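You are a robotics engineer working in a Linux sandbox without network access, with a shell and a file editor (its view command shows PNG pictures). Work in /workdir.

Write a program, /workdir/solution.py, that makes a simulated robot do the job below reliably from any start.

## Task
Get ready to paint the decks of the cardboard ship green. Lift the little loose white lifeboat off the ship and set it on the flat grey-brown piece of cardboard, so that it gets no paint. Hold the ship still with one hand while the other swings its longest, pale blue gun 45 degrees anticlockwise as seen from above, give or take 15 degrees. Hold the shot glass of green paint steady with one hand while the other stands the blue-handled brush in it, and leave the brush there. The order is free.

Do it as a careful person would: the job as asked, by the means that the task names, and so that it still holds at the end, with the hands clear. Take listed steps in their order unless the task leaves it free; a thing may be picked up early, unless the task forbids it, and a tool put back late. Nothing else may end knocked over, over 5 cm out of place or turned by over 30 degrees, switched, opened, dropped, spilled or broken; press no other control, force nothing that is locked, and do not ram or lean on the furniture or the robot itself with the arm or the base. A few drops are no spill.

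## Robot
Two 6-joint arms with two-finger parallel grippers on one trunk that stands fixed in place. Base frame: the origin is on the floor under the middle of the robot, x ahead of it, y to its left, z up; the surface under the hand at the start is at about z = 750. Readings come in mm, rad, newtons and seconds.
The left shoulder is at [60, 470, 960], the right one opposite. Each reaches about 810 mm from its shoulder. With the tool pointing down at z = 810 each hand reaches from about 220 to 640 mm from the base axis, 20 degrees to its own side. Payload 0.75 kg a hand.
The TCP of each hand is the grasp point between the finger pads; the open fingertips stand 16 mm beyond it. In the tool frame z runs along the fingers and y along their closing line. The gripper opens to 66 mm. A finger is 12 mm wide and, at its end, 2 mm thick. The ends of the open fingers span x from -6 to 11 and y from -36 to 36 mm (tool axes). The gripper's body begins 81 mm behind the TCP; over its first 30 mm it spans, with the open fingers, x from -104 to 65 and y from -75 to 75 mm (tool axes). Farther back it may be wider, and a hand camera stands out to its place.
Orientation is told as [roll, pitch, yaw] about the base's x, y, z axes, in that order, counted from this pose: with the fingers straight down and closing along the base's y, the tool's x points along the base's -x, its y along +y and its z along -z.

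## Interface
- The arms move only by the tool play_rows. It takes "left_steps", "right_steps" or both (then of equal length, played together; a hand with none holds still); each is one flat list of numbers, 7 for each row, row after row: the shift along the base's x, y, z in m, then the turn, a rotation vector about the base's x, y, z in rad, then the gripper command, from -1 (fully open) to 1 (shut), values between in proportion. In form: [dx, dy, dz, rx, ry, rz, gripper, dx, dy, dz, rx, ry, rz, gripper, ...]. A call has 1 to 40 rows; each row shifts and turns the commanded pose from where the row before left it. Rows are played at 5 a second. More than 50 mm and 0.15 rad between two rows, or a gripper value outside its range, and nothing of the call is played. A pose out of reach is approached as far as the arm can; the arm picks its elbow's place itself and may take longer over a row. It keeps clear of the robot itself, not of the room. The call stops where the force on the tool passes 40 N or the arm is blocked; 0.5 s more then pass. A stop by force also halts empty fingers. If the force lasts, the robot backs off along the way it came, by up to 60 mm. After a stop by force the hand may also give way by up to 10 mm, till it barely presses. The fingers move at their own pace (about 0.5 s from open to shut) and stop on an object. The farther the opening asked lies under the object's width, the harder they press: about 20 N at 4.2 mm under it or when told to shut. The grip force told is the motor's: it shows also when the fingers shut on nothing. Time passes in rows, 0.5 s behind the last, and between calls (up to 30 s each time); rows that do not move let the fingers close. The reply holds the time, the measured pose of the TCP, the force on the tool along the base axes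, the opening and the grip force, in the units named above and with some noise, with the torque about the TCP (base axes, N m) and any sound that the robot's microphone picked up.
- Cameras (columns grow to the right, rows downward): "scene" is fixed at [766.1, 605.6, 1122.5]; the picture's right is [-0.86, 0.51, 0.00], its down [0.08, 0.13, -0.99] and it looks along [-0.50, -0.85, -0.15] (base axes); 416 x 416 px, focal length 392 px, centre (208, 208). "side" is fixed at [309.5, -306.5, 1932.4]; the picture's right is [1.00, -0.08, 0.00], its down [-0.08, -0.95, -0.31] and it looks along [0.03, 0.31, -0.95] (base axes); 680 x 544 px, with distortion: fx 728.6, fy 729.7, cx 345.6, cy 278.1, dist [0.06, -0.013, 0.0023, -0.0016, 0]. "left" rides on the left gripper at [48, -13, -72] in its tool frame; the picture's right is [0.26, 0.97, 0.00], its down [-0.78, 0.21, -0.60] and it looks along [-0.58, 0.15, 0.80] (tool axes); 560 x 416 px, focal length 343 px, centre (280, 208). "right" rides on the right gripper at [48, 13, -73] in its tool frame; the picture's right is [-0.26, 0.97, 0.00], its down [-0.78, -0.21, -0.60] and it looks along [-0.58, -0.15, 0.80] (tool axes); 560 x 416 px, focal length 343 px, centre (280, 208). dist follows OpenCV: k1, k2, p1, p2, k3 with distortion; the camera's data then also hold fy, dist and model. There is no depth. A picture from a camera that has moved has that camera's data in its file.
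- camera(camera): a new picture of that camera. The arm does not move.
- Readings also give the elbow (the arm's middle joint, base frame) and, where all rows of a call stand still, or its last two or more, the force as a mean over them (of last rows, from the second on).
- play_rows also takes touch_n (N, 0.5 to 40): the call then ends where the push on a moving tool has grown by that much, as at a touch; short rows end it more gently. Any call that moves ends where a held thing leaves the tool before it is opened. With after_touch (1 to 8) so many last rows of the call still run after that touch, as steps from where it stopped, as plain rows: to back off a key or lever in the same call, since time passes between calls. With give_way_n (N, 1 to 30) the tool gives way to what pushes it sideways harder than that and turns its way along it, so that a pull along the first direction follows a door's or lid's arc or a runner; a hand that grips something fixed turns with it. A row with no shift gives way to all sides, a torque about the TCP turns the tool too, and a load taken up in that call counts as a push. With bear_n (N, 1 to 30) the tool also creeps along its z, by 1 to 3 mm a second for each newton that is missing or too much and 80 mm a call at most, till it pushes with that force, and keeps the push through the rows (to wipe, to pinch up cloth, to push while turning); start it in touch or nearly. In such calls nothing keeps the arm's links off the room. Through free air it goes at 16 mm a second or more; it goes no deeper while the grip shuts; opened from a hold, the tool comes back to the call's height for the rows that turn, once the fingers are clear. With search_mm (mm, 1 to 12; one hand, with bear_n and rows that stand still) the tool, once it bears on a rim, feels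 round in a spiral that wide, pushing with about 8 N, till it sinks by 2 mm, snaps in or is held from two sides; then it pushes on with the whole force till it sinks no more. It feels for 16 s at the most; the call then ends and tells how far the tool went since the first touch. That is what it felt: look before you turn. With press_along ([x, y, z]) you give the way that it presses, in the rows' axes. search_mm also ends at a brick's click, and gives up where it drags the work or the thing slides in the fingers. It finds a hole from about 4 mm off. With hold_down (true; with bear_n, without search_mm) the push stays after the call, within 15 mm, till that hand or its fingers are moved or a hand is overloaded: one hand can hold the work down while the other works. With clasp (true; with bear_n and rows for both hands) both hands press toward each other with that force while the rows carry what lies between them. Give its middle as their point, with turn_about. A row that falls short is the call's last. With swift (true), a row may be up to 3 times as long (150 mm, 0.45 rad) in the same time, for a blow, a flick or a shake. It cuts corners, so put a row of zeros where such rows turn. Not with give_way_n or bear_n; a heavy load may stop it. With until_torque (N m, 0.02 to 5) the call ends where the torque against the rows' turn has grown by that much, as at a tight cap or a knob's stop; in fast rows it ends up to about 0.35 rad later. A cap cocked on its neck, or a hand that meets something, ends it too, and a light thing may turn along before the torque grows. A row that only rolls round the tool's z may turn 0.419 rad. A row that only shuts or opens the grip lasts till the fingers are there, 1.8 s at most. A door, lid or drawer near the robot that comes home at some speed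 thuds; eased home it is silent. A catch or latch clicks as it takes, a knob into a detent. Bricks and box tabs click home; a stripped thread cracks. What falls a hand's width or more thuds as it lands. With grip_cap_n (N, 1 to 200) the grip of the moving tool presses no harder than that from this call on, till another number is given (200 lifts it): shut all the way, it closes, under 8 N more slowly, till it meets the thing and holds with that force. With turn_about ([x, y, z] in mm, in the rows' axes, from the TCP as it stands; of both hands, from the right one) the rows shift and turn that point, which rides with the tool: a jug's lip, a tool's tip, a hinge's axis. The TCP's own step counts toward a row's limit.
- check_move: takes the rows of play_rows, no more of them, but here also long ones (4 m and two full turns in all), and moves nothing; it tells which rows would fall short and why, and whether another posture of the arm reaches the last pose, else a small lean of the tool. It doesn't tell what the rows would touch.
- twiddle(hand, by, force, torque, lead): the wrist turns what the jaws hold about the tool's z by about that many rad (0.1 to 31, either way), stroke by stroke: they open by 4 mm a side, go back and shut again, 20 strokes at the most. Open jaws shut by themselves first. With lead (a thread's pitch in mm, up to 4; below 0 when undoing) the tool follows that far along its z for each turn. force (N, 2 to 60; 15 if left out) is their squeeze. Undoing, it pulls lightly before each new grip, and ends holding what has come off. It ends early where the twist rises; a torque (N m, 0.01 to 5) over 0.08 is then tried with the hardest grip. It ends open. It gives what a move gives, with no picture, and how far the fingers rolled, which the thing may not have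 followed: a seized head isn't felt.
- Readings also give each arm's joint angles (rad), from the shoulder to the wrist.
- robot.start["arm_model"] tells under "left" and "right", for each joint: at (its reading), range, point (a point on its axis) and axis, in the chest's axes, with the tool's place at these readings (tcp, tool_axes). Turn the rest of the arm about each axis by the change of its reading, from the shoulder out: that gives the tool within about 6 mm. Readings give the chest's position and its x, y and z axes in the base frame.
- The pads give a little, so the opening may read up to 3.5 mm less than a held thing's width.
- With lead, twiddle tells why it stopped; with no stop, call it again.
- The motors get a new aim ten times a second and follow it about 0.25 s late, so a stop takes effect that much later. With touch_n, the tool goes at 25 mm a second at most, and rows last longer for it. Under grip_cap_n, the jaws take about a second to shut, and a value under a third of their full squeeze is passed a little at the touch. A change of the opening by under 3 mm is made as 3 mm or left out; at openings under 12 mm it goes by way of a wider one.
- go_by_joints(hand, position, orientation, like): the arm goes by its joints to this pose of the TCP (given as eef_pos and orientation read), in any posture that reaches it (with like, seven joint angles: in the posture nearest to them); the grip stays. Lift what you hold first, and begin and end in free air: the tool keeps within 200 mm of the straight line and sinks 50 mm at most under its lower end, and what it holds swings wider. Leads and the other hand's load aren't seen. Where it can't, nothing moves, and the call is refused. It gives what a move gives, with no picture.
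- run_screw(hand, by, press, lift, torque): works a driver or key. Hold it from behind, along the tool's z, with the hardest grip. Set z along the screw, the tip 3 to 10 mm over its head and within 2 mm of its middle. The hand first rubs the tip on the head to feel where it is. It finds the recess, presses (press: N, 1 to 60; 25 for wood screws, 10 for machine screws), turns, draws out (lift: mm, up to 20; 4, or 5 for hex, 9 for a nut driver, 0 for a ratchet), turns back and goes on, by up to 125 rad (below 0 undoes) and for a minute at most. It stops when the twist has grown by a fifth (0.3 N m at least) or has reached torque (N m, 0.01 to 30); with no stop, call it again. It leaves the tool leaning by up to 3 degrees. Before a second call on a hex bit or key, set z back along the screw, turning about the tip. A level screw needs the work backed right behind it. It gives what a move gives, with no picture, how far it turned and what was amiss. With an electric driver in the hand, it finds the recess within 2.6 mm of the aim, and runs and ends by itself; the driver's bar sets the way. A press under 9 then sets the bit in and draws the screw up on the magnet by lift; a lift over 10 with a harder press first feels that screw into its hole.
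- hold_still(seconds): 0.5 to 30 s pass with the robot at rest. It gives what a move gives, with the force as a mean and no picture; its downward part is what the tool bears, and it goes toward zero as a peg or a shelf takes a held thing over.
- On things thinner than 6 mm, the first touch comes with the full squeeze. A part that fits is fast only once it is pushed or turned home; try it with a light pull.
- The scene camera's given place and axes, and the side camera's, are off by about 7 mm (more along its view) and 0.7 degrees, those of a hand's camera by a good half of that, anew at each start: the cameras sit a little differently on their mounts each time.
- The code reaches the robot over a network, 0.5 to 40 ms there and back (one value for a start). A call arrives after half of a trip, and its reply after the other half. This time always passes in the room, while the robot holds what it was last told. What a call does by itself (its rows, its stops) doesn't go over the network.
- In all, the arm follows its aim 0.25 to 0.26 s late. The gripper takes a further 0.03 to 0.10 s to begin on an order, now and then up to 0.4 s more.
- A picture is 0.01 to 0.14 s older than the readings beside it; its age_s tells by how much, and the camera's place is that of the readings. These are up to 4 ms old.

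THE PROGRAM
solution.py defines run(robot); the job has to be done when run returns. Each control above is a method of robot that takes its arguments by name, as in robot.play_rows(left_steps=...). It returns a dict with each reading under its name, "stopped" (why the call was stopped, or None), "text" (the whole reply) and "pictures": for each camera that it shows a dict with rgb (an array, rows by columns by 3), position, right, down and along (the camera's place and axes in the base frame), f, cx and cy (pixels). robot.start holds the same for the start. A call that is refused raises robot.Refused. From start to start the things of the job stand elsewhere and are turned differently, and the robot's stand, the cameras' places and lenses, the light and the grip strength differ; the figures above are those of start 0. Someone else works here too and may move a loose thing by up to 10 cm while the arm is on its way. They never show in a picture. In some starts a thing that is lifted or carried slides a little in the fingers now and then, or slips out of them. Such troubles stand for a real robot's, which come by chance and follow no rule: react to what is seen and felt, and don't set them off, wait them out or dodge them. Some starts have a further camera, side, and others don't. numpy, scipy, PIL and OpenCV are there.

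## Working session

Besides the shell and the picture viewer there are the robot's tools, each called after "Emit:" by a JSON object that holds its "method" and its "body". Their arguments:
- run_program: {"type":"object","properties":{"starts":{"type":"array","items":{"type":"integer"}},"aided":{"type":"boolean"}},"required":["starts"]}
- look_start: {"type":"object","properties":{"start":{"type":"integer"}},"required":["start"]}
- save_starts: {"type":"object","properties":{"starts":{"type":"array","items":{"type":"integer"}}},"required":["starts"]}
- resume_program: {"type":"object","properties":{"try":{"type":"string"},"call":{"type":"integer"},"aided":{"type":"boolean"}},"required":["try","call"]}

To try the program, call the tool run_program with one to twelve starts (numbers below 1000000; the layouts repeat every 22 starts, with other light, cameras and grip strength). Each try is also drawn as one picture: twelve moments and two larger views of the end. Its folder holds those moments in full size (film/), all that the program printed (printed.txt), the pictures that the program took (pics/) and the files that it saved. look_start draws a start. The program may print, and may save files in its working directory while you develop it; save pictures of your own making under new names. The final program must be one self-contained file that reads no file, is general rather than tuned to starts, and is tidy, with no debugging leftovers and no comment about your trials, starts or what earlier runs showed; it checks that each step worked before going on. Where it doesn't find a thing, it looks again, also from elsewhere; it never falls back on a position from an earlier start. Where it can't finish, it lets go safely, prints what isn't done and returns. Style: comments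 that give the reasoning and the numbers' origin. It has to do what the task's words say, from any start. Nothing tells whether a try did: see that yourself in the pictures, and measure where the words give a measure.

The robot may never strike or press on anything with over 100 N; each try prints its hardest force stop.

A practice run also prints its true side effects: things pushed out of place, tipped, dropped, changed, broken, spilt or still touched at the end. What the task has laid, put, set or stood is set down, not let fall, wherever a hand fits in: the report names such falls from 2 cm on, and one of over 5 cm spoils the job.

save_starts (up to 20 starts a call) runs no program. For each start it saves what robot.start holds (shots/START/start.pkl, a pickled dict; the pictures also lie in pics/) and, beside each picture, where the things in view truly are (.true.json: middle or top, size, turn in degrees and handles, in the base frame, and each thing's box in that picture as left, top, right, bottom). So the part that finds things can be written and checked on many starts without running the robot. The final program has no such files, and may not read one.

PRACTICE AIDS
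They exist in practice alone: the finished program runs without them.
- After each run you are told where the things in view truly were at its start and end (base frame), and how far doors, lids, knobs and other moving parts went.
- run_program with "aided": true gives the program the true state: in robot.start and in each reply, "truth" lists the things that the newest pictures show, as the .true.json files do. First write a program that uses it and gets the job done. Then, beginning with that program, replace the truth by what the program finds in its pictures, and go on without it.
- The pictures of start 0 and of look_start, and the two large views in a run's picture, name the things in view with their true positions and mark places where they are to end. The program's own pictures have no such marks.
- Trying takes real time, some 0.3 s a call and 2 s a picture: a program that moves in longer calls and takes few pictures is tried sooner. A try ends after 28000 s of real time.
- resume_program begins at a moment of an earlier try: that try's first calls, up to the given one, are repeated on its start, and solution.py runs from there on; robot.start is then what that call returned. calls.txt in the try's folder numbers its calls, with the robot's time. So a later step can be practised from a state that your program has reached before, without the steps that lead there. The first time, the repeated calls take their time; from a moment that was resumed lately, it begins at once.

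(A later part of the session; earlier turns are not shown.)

Emit:
{"method": "run_program", "body": {"starts": [1111,1112,1113,1114,1115,1116,1117,1118,1119,1120,1121]}}

```text
start 1111: the program ran to its end; ended at 346 s after 216 calls; force stops 0; side effects: none; picture: runs/039_start1111/film.png
truly, at the start (base frame, mm): lifeboat middle [520.0, -168.0, 806.0], turned -90.0 degrees; cardboard test panel middle [264.0, -170.0, 751.0], turned 32.0 degrees; cardboard ship middle [535.0, -16.0, 843.0], turned -96.0 degrees; gun turret middle [543.0, 71.0, 849.0], turned to 0.0 degrees (shut 0.0, open 70.0); shot glass of paint middle [370.0, 14.0, 775.0], turned -143.0 degrees; flat paint brush middle [410.0, -163.0, 754.0], turned 83.0 degrees; red flag middle [534.0, -38.0, 938.0], turned -96.0 degrees; sponge middle [455.0, -375.0, 766.0]
truly, at the end (base frame, mm): lifeboat middle [263.0, -168.0, 757.0], turned -74.0 degrees; cardboard test panel middle [264.0, -170.0, 751.0], turned 32.0 degrees; cardboard ship middle [536.0, -15.0, 843.0], turned -95.0 degrees; gun turret middle [533.0, 68.0, 849.0], turned to 44.6 degrees (shut 0.0, open 70.0); shot glass of paint middle [373.0, 15.0, 775.0], turned -143.0 degrees; flat paint brush middle [319.0, 14.0, 868.0], turned -1.0 degrees; round paint brush middle [415.0, -546.0, 753.0], turned 88.0 degrees; red paint pot cap middle [510.0, -565.0, 798.0], turned -90.0 degrees; empty shot glass middle [490.0, -475.0, 775.0], turned -90.0 degrees; sponge middle [455.0, -375.0, 766.0]; red paint pot middle [510.0, -565.0, 775.0], turned -90.0 degrees; rinse jar middle [590.0, -410.0, 792.0], turned -90.0 degrees; lamp arm middle [634.0, 369.0, 1353.0], turned to 0.0 degrees (shut 0.0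, open 35.0); grey paint pot cap middle [620.0, -550.0, 798.0], turned -90.0 degrees
truly, parts that move: gun turret turns from 0 (shut) to 70 (open) degrees: 0 at the start, 0 to 44.9 on the way, 44.6 at the end; lamp arm turns from 0 (shut) to 35 (open) degrees: 0 at the start, 0 to 0 on the way, 0 at the end
All steps are done and checked.

start 1112: the program ran to its end; ended at 330 s after 210 calls; force stops 0; side effects: none; picture: runs/039_start1112/film.png
truly, at the start (base frame, mm): lifeboat middle [570.0, -118.0, 806.0], turned -90.0 degrees; cardboard test panel middle [269.0, -11.0, 751.0], turned -137.0 degrees; cardboard ship middle [585.0, 34.0, 843.0], turned -96.0 degrees; gun turret middle [593.0, 121.0, 849.0], turned to 0.0 degrees (shut 0.0, open 70.0); shot glass of paint middle [447.0, 119.0, 775.0], turned -80.0 degrees; flat paint brush middle [397.0, -104.0, 754.0], turned 85.0 degrees; red flag middle [584.0, 12.0, 938.0], turned -96.0 degrees; round paint brush middle [465.0, -496.0, 753.0], turned 88.0 degrees; dryer switch middle [565.0, -716.0, 800.0], slid to -0.0 (shut 0.0, open 22.0); red paint pot cap middle [560.0, -515.0, 798.0], turned -90.0 degrees
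truly, at the end (base frame, mm): lifeboat middle [267.0, -11.0, 757.0], turned -53.0 degrees; cardboard test panel middle [269.0, -11.0, 751.0], turned -137.0 degrees; cardboard ship middle [585.0, 33.0, 843.0], turned -97.0 degrees; gun turret middle [586.0, 117.0, 849.0], turned to 42.9 degrees (shut 0.0, open 70.0); shot glass of paint middle [449.0, 119.0, 775.0], turned -80.0 degrees; flat paint brush middle [396.0, 121.0, 867.0], turned -3.0 degrees; round paint brush middle [465.0, -496.0, 753.0], turned 88.0 degrees; red paint pot cap middle [560.0, -515.0, 798.0], turned -90.0 degrees; empty shot glass middle [540.0, -425.0, 775.0], turned -90.0 degrees; sponge middle [505.0, -325.0, 766.0]; red paint pot middle [560.0, -515.0, 775.0], turned -90.0 degrees
truly, parts that move: gun turret turns from 0 (shut) to 70 (open) degrees: 0 at the start, 0 to 42.9 on the way, 42.9 at the end; dryer switch slides from 0 (shut) to 22 (open) mm: -0 at the start, -0 to -0 on the way, -0 at the end; lamp arm turns from 0 (shut) to 35 (open) degrees: 0 at the start, 0 to 0 on the way, 0 at the end
All steps are done and checked.

start 1113: the program ran to its end; ended at 333 s after 211 calls; force stops 0; side effects: none; picture: runs/039_start1113/film.png
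truly, at the start (base frame, mm): lifeboat middle [520.0, -168.0, 806.0], turned -90.0 degrees; cardboard test panel middle [243.0, 45.0, 751.0], turned 110.0 degrees; cardboard ship middle [535.0, -16.0, 843.0], turned -96.0 degrees; gun turret middle [543.0, 71.0, 849.0], turned to 0.0 degrees (shut 0.0, open 70.0); shot glass of paint middle [362.0, 30.0, 775.0], turned -172.0 degrees; flat paint brush middle [388.0, -180.0, 754.0], turned 102.0 degrees; red flag middle [534.0, -38.0, 938.0], turned -96.0 degrees; sponge middle [455.0, -375.0, 766.0]
truly, at the end (base frame, mm): lifeboat middle [238.0, 46.0, 757.0], turned -52.0 degrees; cardboard test panel middle [242.0, 45.0, 751.0], turned 110.0 degrees; cardboard ship middle [536.0, -15.0, 843.0], turned -96.0 degrees; gun turret middle [534.0, 68.0, 849.0], turned to 43.5 degrees (shut 0.0, open 70.0); shot glass of paint middle [366.0, 29.0, 775.0], turned -171.0 degrees; flat paint brush middle [311.0, 32.0, 868.0], turned -2.0 degrees; round paint brush middle [415.0, -546.0, 753.0], turned 88.0 degrees; red paint pot cap middle [510.0, -565.0, 798.0], turned -90.0 degrees; empty shot glass middle [490.0, -475.0, 775.0], turned -90.0 degrees; sponge middle [455.0, -375.0, 766.0]; red paint pot middle [510.0, -565.0, 775.0], turned -90.0 degrees; rinse jar middle [590.0, -410.0, 792.0], turned -90.0 degrees; grey paint pot cap middle [620.0, -550.0, 798.0], turned -90.0 degrees; lamp arm middle [634.0, 369.0, 1353.0], turned to 0.0 degrees (shut 0.0, open 35.0)
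truly, parts that move: gun turret turns from 0 (shut) to 70 (open) degrees: 0 at the start, -0.1 to 43.8 on the way, 43.5 at the end; lamp arm turns from 0 (shut) to 35 (open) degrees: 0 at the start, 0 to 0 on the way, 0 at the end
All steps are done and checked.

start 1114: the program ran to its end; ended at 337 s after 213 calls; force stops 0; side effects: none; picture: runs/039_start1114/film.png
truly, at the start (base frame, mm): lifeboat middle [520.0, -168.0, 806.0], turned -90.0 degrees; cardboard test panel middle [292.0, -221.0, 751.0], turned 12.0 degrees; cardboard ship middle [535.0, -16.0, 843.0], turned -96.0 degrees; gun turret middle [543.0, 71.0, 849.0], turned to 0.0 degrees (shut 0.0, open 70.0); shot glass of paint middle [401.0, 63.0, 775.0], turned -28.0 degrees; flat paint brush middle [410.0, -163.0, 754.0], turned 83.0 degrees; red flag middle [534.0, -38.0, 938.0], turned -96.0 degrees; sponge middle [455.0, -375.0, 766.0]; empty shot glass middle [490.0, -475.0, 775.0], turned -90.0 degrees; rinse jar middle [590.0, -410.0, 792.0], turned -90.0 degrees
truly, at the end (base frame, mm): lifeboat middle [293.0, -220.0, 757.0], turned -76.0 degrees; cardboard test panel middle [293.0, -220.0, 751.0], turned 12.0 degrees; cardboard ship middle [536.0, -15.0, 843.0], turned -95.0 degrees; gun turret middle [533.0, 69.0, 849.0], turned to 43.6 degrees (shut 0.0, open 70.0); shot glass of paint middle [404.0, 64.0, 775.0], turned -26.0 degrees; flat paint brush middle [349.0, 64.0, 867.0], turned -1.0 degrees; round paint brush middle [415.0, -546.0, 753.0], turned 88.0 degrees; red paint pot cap middle [510.0, -565.0, 798.0], turned -90.0 degrees; empty shot glass middle [490.0, -475.0, 775.0], turned -90.0 degrees; sponge middle [455.0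, -375.0, 766.0]; red paint pot middle [510.0, -565.0, 775.0], turned -90.0 degrees; rinse jar middle [590.0, -410.0, 792.0], turned -90.0 degrees; lamp arm middle [634.0, 369.0, 1353.0], turned to 0.0 degrees (shut 0.0, open 35.0); grey paint pot cap middle [620.0, -550.0, 798.0], turned -90.0 degrees
truly, parts that move: gun turret turns from 0 (shut) to 70 (open) degrees: 0 at the start, -0.3 to 43.6 on the way, 43.6 at the end; lamp arm turns from 0 (shut) to 35 (open) degrees: 0 at the start, 0 to 0 on the way, 0 at the end
All steps are done and checked.

start 1115: the program ran to its end; ended at 331 s after 210 calls; force stops 0; side effects: none; picture: runs/039_start1115/film.png
truly, at the start (base frame, mm): lifeboat middle [570.0, -118.0, 806.0], turned -90.0 degrees; cardboard test panel middle [273.0, -124.0, 751.0], turned -81.0 degrees; cardboard ship middle [585.0, 34.0, 843.0], turned -96.0 degrees; gun turret middle [593.0, 121.0, 849.0], turned to 0.0 degrees (shut 0.0, open 70.0); shot glass of paint middle [375.0, 48.0, 775.0], turned 33.0 degrees; flat paint brush middle [463.0, -129.0, 754.0], turned 91.0 degrees; red flag middle [584.0, 12.0, 938.0], turned -96.0 degrees; sponge middle [505.0, -325.0, 766.0]
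truly, at the end (base frame, mm): lifeboat middle [269.0, -128.0, 757.0], turned -63.0 degrees; cardboard test panel middle [273.0, -125.0, 751.0], turned -81.0 degrees; cardboard ship middle [584.0, 33.0, 843.0], turned -96.0 degrees; gun turret middle [583.0, 117.0, 849.0], turned to 41.4 degrees (shut 0.0, open 70.0); shot glass of paint middle [378.0, 47.0, 775.0], turned 35.0 degrees; flat paint brush middle [326.0, 39.0, 867.0], turned 9.0 degrees; round paint brush middle [465.0, -496.0, 753.0], turned 88.0 degrees; red paint pot cap middle [560.0, -515.0, 798.0], turned -90.0 degrees; empty shot glass middle [540.0, -425.0, 775.0], turned -90.0 degrees; red paint pot middle [560.0, -515.0, 775.0], turned -90.0 degrees; sponge middle [505.0, -325.0, 766.0]
truly, parts that move: gun turret turns from 0 (shut) to 70 (open) degrees: 0 at the start, -0.8 to 41.7 on the way, 41.4 at the end; lamp arm turns from 0 (shut) to 35 (open) degrees: 0 at the start, 0 to 0 on the way, 0 at the end; dryer switch slides from 0 (shut) to 22 (open) mm: -0 at the start, -0 to -0 on the way, -0 at the end
All steps are done and checked.

start 1116: the program ran to its end; ended at 333 s after 210 calls; force stops 0; side effects: none; picture: runs/039_start1116/film.png
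truly, at the start (base frame, mm): lifeboat middle [520.0, -118.0, 806.0], turned -90.0 degrees; cardboard test panel middle [255.0, -182.0, 751.0], turned -40.0 degrees; cardboard ship middle [535.0, 34.0, 843.0], turned -96.0 degrees; gun turret middle [543.0, 121.0, 849.0], turned to 0.0 degrees (shut 0.0, open 70.0); shot glass of paint middle [402.0, 130.0, 775.0], turned -58.0 degrees; flat paint brush middle [383.0, -61.0, 754.0], turned 89.0 degrees; dryer switch middle [515.0, -716.0, 800.0], slid to -0.0 (shut 0.0, open 22.0); red paint pot cap middle [510.0, -515.0, 798.0], turned -90.0 degrees; hair dryer middle [536.0, -673.0, 778.0], turned -90.0 degrees; round paint brush middle [415.0, -496.0, 753.0], turned 88.0 degrees; red paint pot middle [510.0, -515.0, 775.0], turned -90.0 degrees; empty shot glass middle [490.0, -425.0, 775.0], turned -90.0 degrees; hot glue gun middle [517.0, -920.0, 764.0], turned -90.0 degrees; grey paint pot cap middle [620.0, -500.0, 798.0], turned -90.0 degrees
truly, at the end (base frame, mm): lifeboat middle [253.0, -184.0, 757.0], turned -72.0 degrees; cardboard test panel middle [255.0, -182.0, 751.0], turned -40.0 degrees; cardboard ship middle [536.0, 34.0, 843.0], turned -95.0 degrees; gun turret middle [533.0, 118.0, 849.0], turned to 43.7 degrees (shut 0.0, open 70.0); shot glass of paint middle [404.0, 131.0, 775.0], turned -57.0 degrees; flat paint brush middle [351.0, 121.0, 868.0], turned 9.0 degrees; round paint brush middle [415.0, -496.0, 753.0], turned 88.0 degrees; red paint pot cap middle [510.0, -515.0, 798.0], turned -90.0 degrees; empty shot glass middle [490.0, -425.0, 775.0], turned -90.0 degrees; red paint pot middle [510.0, -515.0, 775.0], turned -90.0 degrees; sponge middle [455.0, -325.0, 766.0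]; lamp arm middle [634.0, 418.0, 1353.0], turned to 0.0 degrees (shut 0.0, open 35.0); grey paint pot cap middle [620.0, -500.0, 798.0], turned -90.0 degrees; rinse jar middle [590.0, -360.0, 792.0], turned -90.0 degrees
truly, parts that move: gun turret turns from 0 (shut) to 70 (open) degrees: 0 at the start, 0 to 43.7 on the way, 43.7 at the end; dryer switch slides from 0 (shut) to 22 (open) mm: -0 at the start, -0 to -0 on the way, -0 at the end; lamp arm turns from 0 (shut) to 35 (open) degrees: 0 at the start, 0 to 0 on the way, 0 at the end
All steps are done and checked.

start 1117: the program ran to its end; ended at 332 s after 214 calls; force stops 0; side effects: none; picture: runs/039_start1117/film.png
truly, at the start (base frame, mm): lifeboat middle [570.0, -118.0, 806.0], turned -90.0 degrees; cardboard test panel middle [258.0, 78.0, 751.0], turned 65.0 degrees; cardboard ship middle [585.0, 34.0, 843.0], turned -96.0 degrees; gun turret middle [593.0, 121.0, 849.0], turned to 0.0 degrees (shut 0.0, open 70.0); shot glass of paint middle [398.0, 113.0, 775.0], turned -75.0 degrees; flat paint brush middle [444.0, -147.0, 754.0], turned 76.0 degrees; red flag middle [584.0, 12.0, 938.0], turned -96.0 degrees
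truly, at the end (base frame, mm): lifeboat middle [254.0, 80.0, 757.0], turned -51.0 degrees; cardboard test panel middle [258.0, 78.0, 751.0], turned 65.0 degrees; cardboard ship middle [587.0, 34.0, 843.0], turned -97.0 degrees; gun turret middle [587.0, 118.0, 849.0], turned to 44.4 degrees (shut 0.0, open 70.0); shot glass of paint middle [403.0, 112.0, 775.0], turned -74.0 degrees; flat paint brush middle [350.0, 105.0, 867.0], turned 6.0 degrees; round paint brush middle [465.0, -496.0, 753.0], turned 88.0 degrees; red paint pot cap middle [560.0, -515.0, 798.0], turned -90.0 degrees; empty shot glass middle [540.0, -425.0, 775.0], turned -90.0 degrees; red paint pot middle [560.0, -515.0, 775.0], turned -90.0 degrees; sponge middle [505.0, -325.0, 766.0]
truly, parts that move: gun turret turns from 0 (shut) to 70 (open) degrees: 0 at the start, 0 to 44.5 on the way, 44.4 at the end; lamp arm turns from 0 (shut) to 35 (open) degrees: 0 at the start, 0 to 0 on the way, 0 at the end; dryer switch slides from 0 (shut) to 22 (open) mm: -0 at the start, -0 to -0 on the way, -0 at the end
All steps are done and checked.

start 1118: the program ran to its end; ended at 339 s after 211 calls; force stops 0; side effects: none; picture: runs/039_start1118/film.png
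truly, at the start (base frame, mm): lifeboat middle [520.0, -168.0, 806.0], turned -90.0 degrees; cardboard test panel middle [279.0, -201.0, 751.0], turned 27.0 degrees; cardboard ship middle [535.0, -16.0, 843.0], turned -96.0 degrees; gun turret middle [543.0, 71.0, 849.0], turned to 0.0 degrees (shut 0.0, open 70.0); shot glass of paint middle [352.0, 37.0, 775.0], turned -4.0 degrees; flat paint brush middle [409.0, -163.0, 754.0], turned 83.0 degrees; red flag middle [534.0, -38.0, 938.0], turned -96.0 degrees; sponge middle [455.0, -375.0, 766.0]
truly, at the end (base frame, mm): lifeboat middle [277.0, -200.0, 757.0], turned -73.0 degrees; cardboard test panel middle [279.0, -201.0, 751.0], turned 27.0 degrees; cardboard ship middle [535.0, -14.0, 843.0], turned -95.0 degrees; gun turret middle [532.0, 69.0, 849.0], turned to 43.6 degrees (shut 0.0, open 70.0); shot glass of paint middle [356.0, 37.0, 775.0], turned -4.0 degrees; flat paint brush middle [303.0, 38.0, 867.0], turned -2.0 degrees; round paint brush middle [415.0, -546.0, 753.0], turned 88.0 degrees; red paint pot cap middle [510.0, -565.0, 798.0], turned -90.0 degrees; empty shot glass middle [490.0, -475.0, 775.0], turned -90.0 degrees; sponge middle [455.0, -375.0, 766.0]; red paint pot middle [510.0, -565.0, 775.0], turned -90.0 degrees; rinse jar middle [590.0, -410.0, 792.0], turned -90.0 degrees; lamp arm middle [634.0, 368.0, 1353.0], turned to 0.0 degrees (shut 0.0, open 35.0); grey paint pot cap middle [620.0, -550.0, 798.0], turned -90.0 degrees
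truly, parts that move: gun turret turns from 0 (shut) to 70 (open) degrees: 0 at the start, -0.2 to 43.8 on the way, 43.6 at the end; lamp arm turns from 0 (shut) to 35 (open) degrees: 0 at the start, 0 to 0 on the way, 0 at the end
All steps are done and checked.

start 1119: the program ran to its end; ended at 345 s after 222 calls; force stops 0; side effects: none; picture: runs/039_start1119/film.png
truly, at the start (base frame, mm): lifeboat middle [520.0, -118.0, 806.0], turned -90.0 degrees; cardboard test panel middle [228.0, 76.0, 751.0], turned -20.0 degrees; cardboard ship middle [535.0, 34.0, 843.0], turned -96.0 degrees; gun turret middle [543.0, 121.0, 849.0], turned to 0.0 degrees (shut 0.0, open 70.0); shot glass of paint middle [393.0, 155.0, 775.0], turned -23.0 degrees; flat paint brush middle [409.0, -113.0, 754.0], turned 83.0 degrees; red flag middle [534.0, 12.0, 938.0], turned -96.0 degrees; sponge middle [455.0, -325.0, 766.0]
truly, at the end (base frame, mm): lifeboat middle [224.0, 76.0, 757.0], turned -53.0 degrees; cardboard test panel middle [228.0, 76.0, 751.0], turned -20.0 degrees; cardboard ship middle [534.0, 34.0, 843.0], turned -96.0 degrees; gun turret middle [532.0, 118.0, 849.0], turned to 43.9 degrees (shut 0.0, open 70.0); shot glass of paint middle [396.0, 154.0, 775.0], turned -22.0 degrees; flat paint brush middle [342.0, 147.0, 868.0], turned 8.0 degrees; round paint brush middle [415.0, -496.0, 753.0], turned 88.0 degrees; red paint pot cap middle [510.0, -515.0, 798.0], turned -90.0 degrees; empty shot glass middle [490.0, -425.0, 775.0], turned -90.0 degrees; red paint pot middle [510.0, -515.0, 775.0], turned -90.0 degrees; sponge middle [455.0, -325.0, 766.0]; lamp arm middle [634.0, 418.0, 1353.0], turned to 0.0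 degrees (shut 0.0, open 35.0); grey paint pot cap middle [620.0, -500.0, 798.0], turned -90.0 degrees; rinse jar middle [590.0, -360.0, 792.0], turned -90.0 degrees
truly, parts that move: gun turret turns from 0 (shut) to 70 (open) degrees: 0 at the start, 0 to 43.9 on the way, 43.9 at the end; lamp arm turns from 0 (shut) to 35 (open) degrees: 0 at the start, 0 to 0 on the way, 0 at the end
All steps are done and checked.

start 1120: the program ran to its end; ended at 338 s after 214 calls; force stops 0; side effects: none; picture: runs/039_start1120/film.png
truly, at the start (base frame, mm): lifeboat middle [520.0, -168.0, 806.0], turned -90.0 degrees; cardboard test panel middle [282.0, 43.0, 751.0], turned -41.0 degrees; cardboard ship middle [535.0, -16.0, 843.0], turned -96.0 degrees; gun turret middle [543.0, 71.0, 849.0], turned to 0.0 degrees (shut 0.0, open 70.0); shot glass of paint middle [396.0, 84.0, 775.0], turned -161.0 degrees; flat paint brush middle [410.0, -163.0, 754.0], turned 83.0 degrees; sponge middle [455.0, -375.0, 766.0]
truly, at the end (base frame, mm): lifeboat middle [281.0, 41.0, 757.0], turned -57.0 degrees; cardboard test panel middle [283.0, 43.0, 751.0], turned -41.0 degrees; cardboard ship middle [536.0, -15.0, 843.0], turned -95.0 degrees; gun turret middle [534.0, 70.0, 849.0], turned to 41.3 degrees (shut 0.0, open 70.0); shot glass of paint middle [399.0, 84.0, 775.0], turned -161.0 degrees; flat paint brush middle [345.0, 86.0, 868.0], turned -2.0 degrees; round paint brush middle [415.0, -546.0, 753.0], turned 88.0 degrees; red paint pot cap middle [510.0, -565.0, 798.0], turned -90.0 degrees; empty shot glass middle [490.0, -475.0, 775.0], turned -90.0 degrees; sponge middle [455.0, -375.0, 766.0]; red paint pot middle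 [510.0, -565.0, 775.0], turned -90.0 degrees; rinse jar middle [590.0, -410.0, 792.0], turned -90.0 degrees; grey paint pot cap middle [620.0, -550.0, 798.0], turned -90.0 degrees; lamp arm middle [634.0, 369.0, 1353.0], turned to 0.0 degrees (shut 0.0, open 35.0)
truly, parts that move: gun turret turns from 0 (shut) to 70 (open) degrees: 0 at the start, -0.4 to 41.4 on the way, 41.3 at the end; lamp arm turns from 0 (shut) to 35 (open) degrees: 0 at the start, 0 to 0 on the way, 0 at the end
All steps are done and checked.

start 1121: the program ran to its end; ended at 330 s after 212 calls; force stops 0; side effects: none; picture: runs/039_start1121/film.png
truly, at the start (base frame, mm): lifeboat middle [570.0, -118.0, 806.0], turned -90.0 degrees; cardboard test panel middle [259.0, -48.0, 751.0], turned -15.0 degrees; cardboard ship middle [585.0, 34.0, 843.0], turned -96.0 degrees; gun turret middle [593.0, 121.0, 849.0], turned to 0.0 degrees (shut 0.0, open 70.0); shot glass of paint middle [336.0, 94.0, 775.0], turned 99.0 degrees; flat paint brush middle [338.0, -171.0, 754.0], turned 7.0 degrees; red flag middle [584.0, 12.0, 938.0], turned -96.0 degrees
truly, at the end (base frame, mm): lifeboat middle [260.0, -46.0, 757.0], turned -61.0 degrees; cardboard test panel middle [259.0, -48.0, 751.0], turned -15.0 degrees; cardboard ship middle [587.0, 36.0, 843.0], turned -95.0 degrees; gun turret middle [584.0, 120.0, 849.0], turned to 43.6 degrees (shut 0.0, open 70.0); shot glass of paint middle [338.0, 93.0, 775.0], turned 100.0 degrees; flat paint brush middle [286.0, 84.0, 868.0], turned 10.0 degrees; round paint brush middle [465.0, -496.0, 753.0], turned 88.0 degrees; red paint pot cap middle [560.0, -515.0, 798.0], turned -90.0 degrees;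 empty shot glass middle [540.0, -425.0, 775.0], turned -90.0 degrees; red paint pot middle [560.0, -515.0, 775.0], turned -90.0 degrees; sponge middle [505.0, -325.0, 766.0]
truly, parts that move: gun turret turns from 0 (shut) to 70 (open) degrees: 0 at the start, -0.1 to 43.6 on the way, 43.6 at the end; lamp arm turns from 0 (shut) to 35 (open) degrees: 0 at the start, 0 to 0 on the way, 0 at the end; dryer switch slides from 0 (shut) to 22 (open) mm: -0 at the start, -0 to -0 on the way, -0 at the end
All steps are done and checked.
```

View /workdir/runs/039_start1121/film.png

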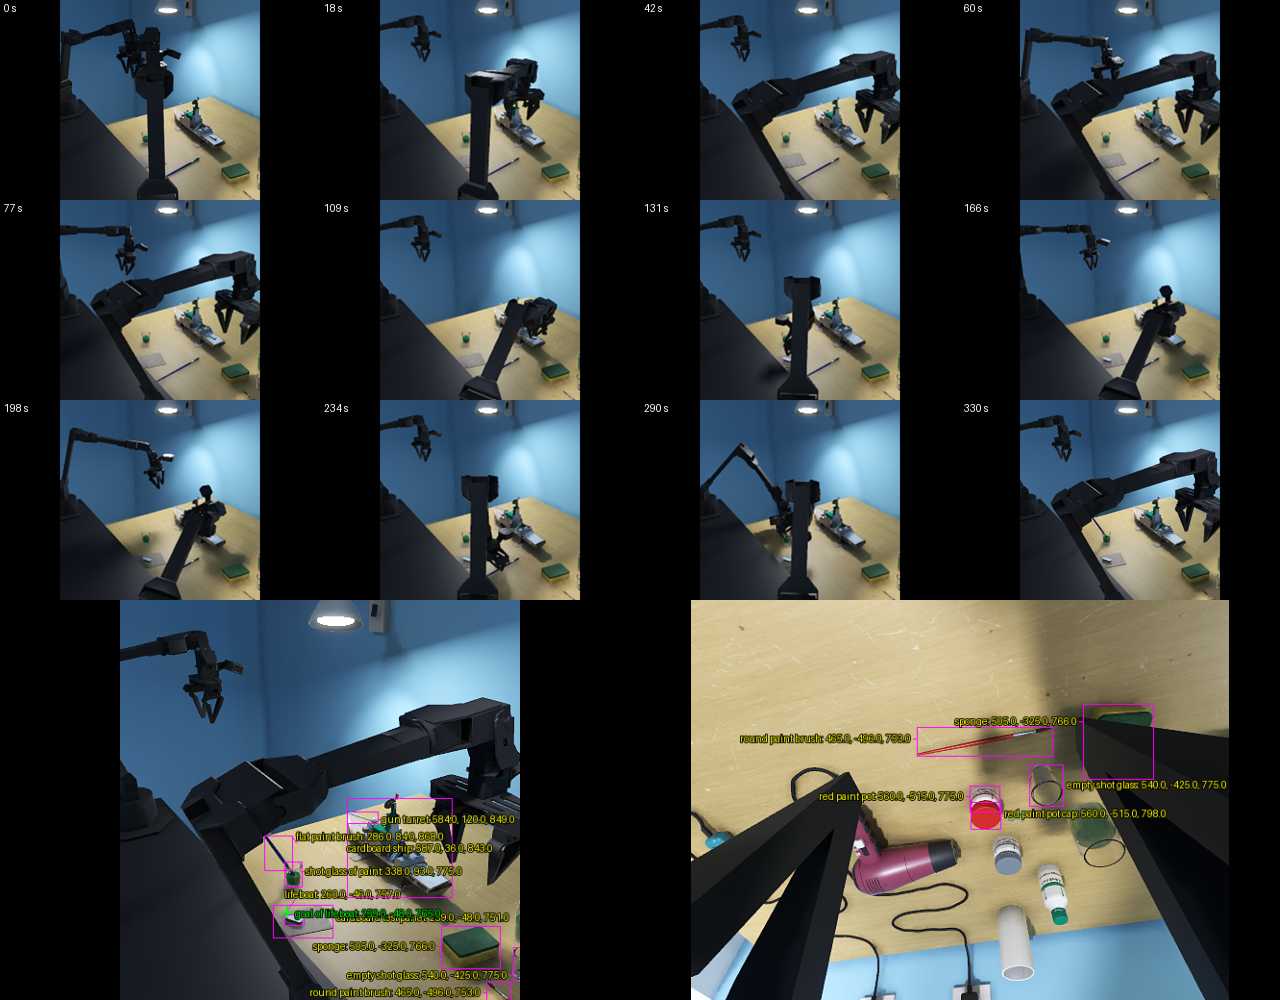

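```bash
cd /workdir; md5sum solution.py runs/038_start1100/solution.py runs/039_start1121/solution.py; cat runs/03[89]_*/printed.txt | sort | uniq -c | cut -c1-160; grep -n -i "trial\|start [0-9]\|debug\|earlier run\|TODO" solution.py; tail -5 solution.py
```

```text
948d4188c04b42d7fbba6b48c993d091  solution.py
948d4188c04b42d7fbba6b48c993d091  runs/038_start1100/solution.py
948d4188c04b42d7fbba6b48c993d091  runs/039_start1121/solution.py
     22 All steps are done and checked.
      1 Trouble: the lifeboat is not to be seen
      1 Trouble: the right arm was stopped: stopped in row 7 (right hand): the held thing left the tool; the commanded pose is now the measured one


def run(robot):
    undone = Job(robot).work()
    print("Not done: " + "; ".join(undone) + "." if undone else "All steps are done and checked.")
```

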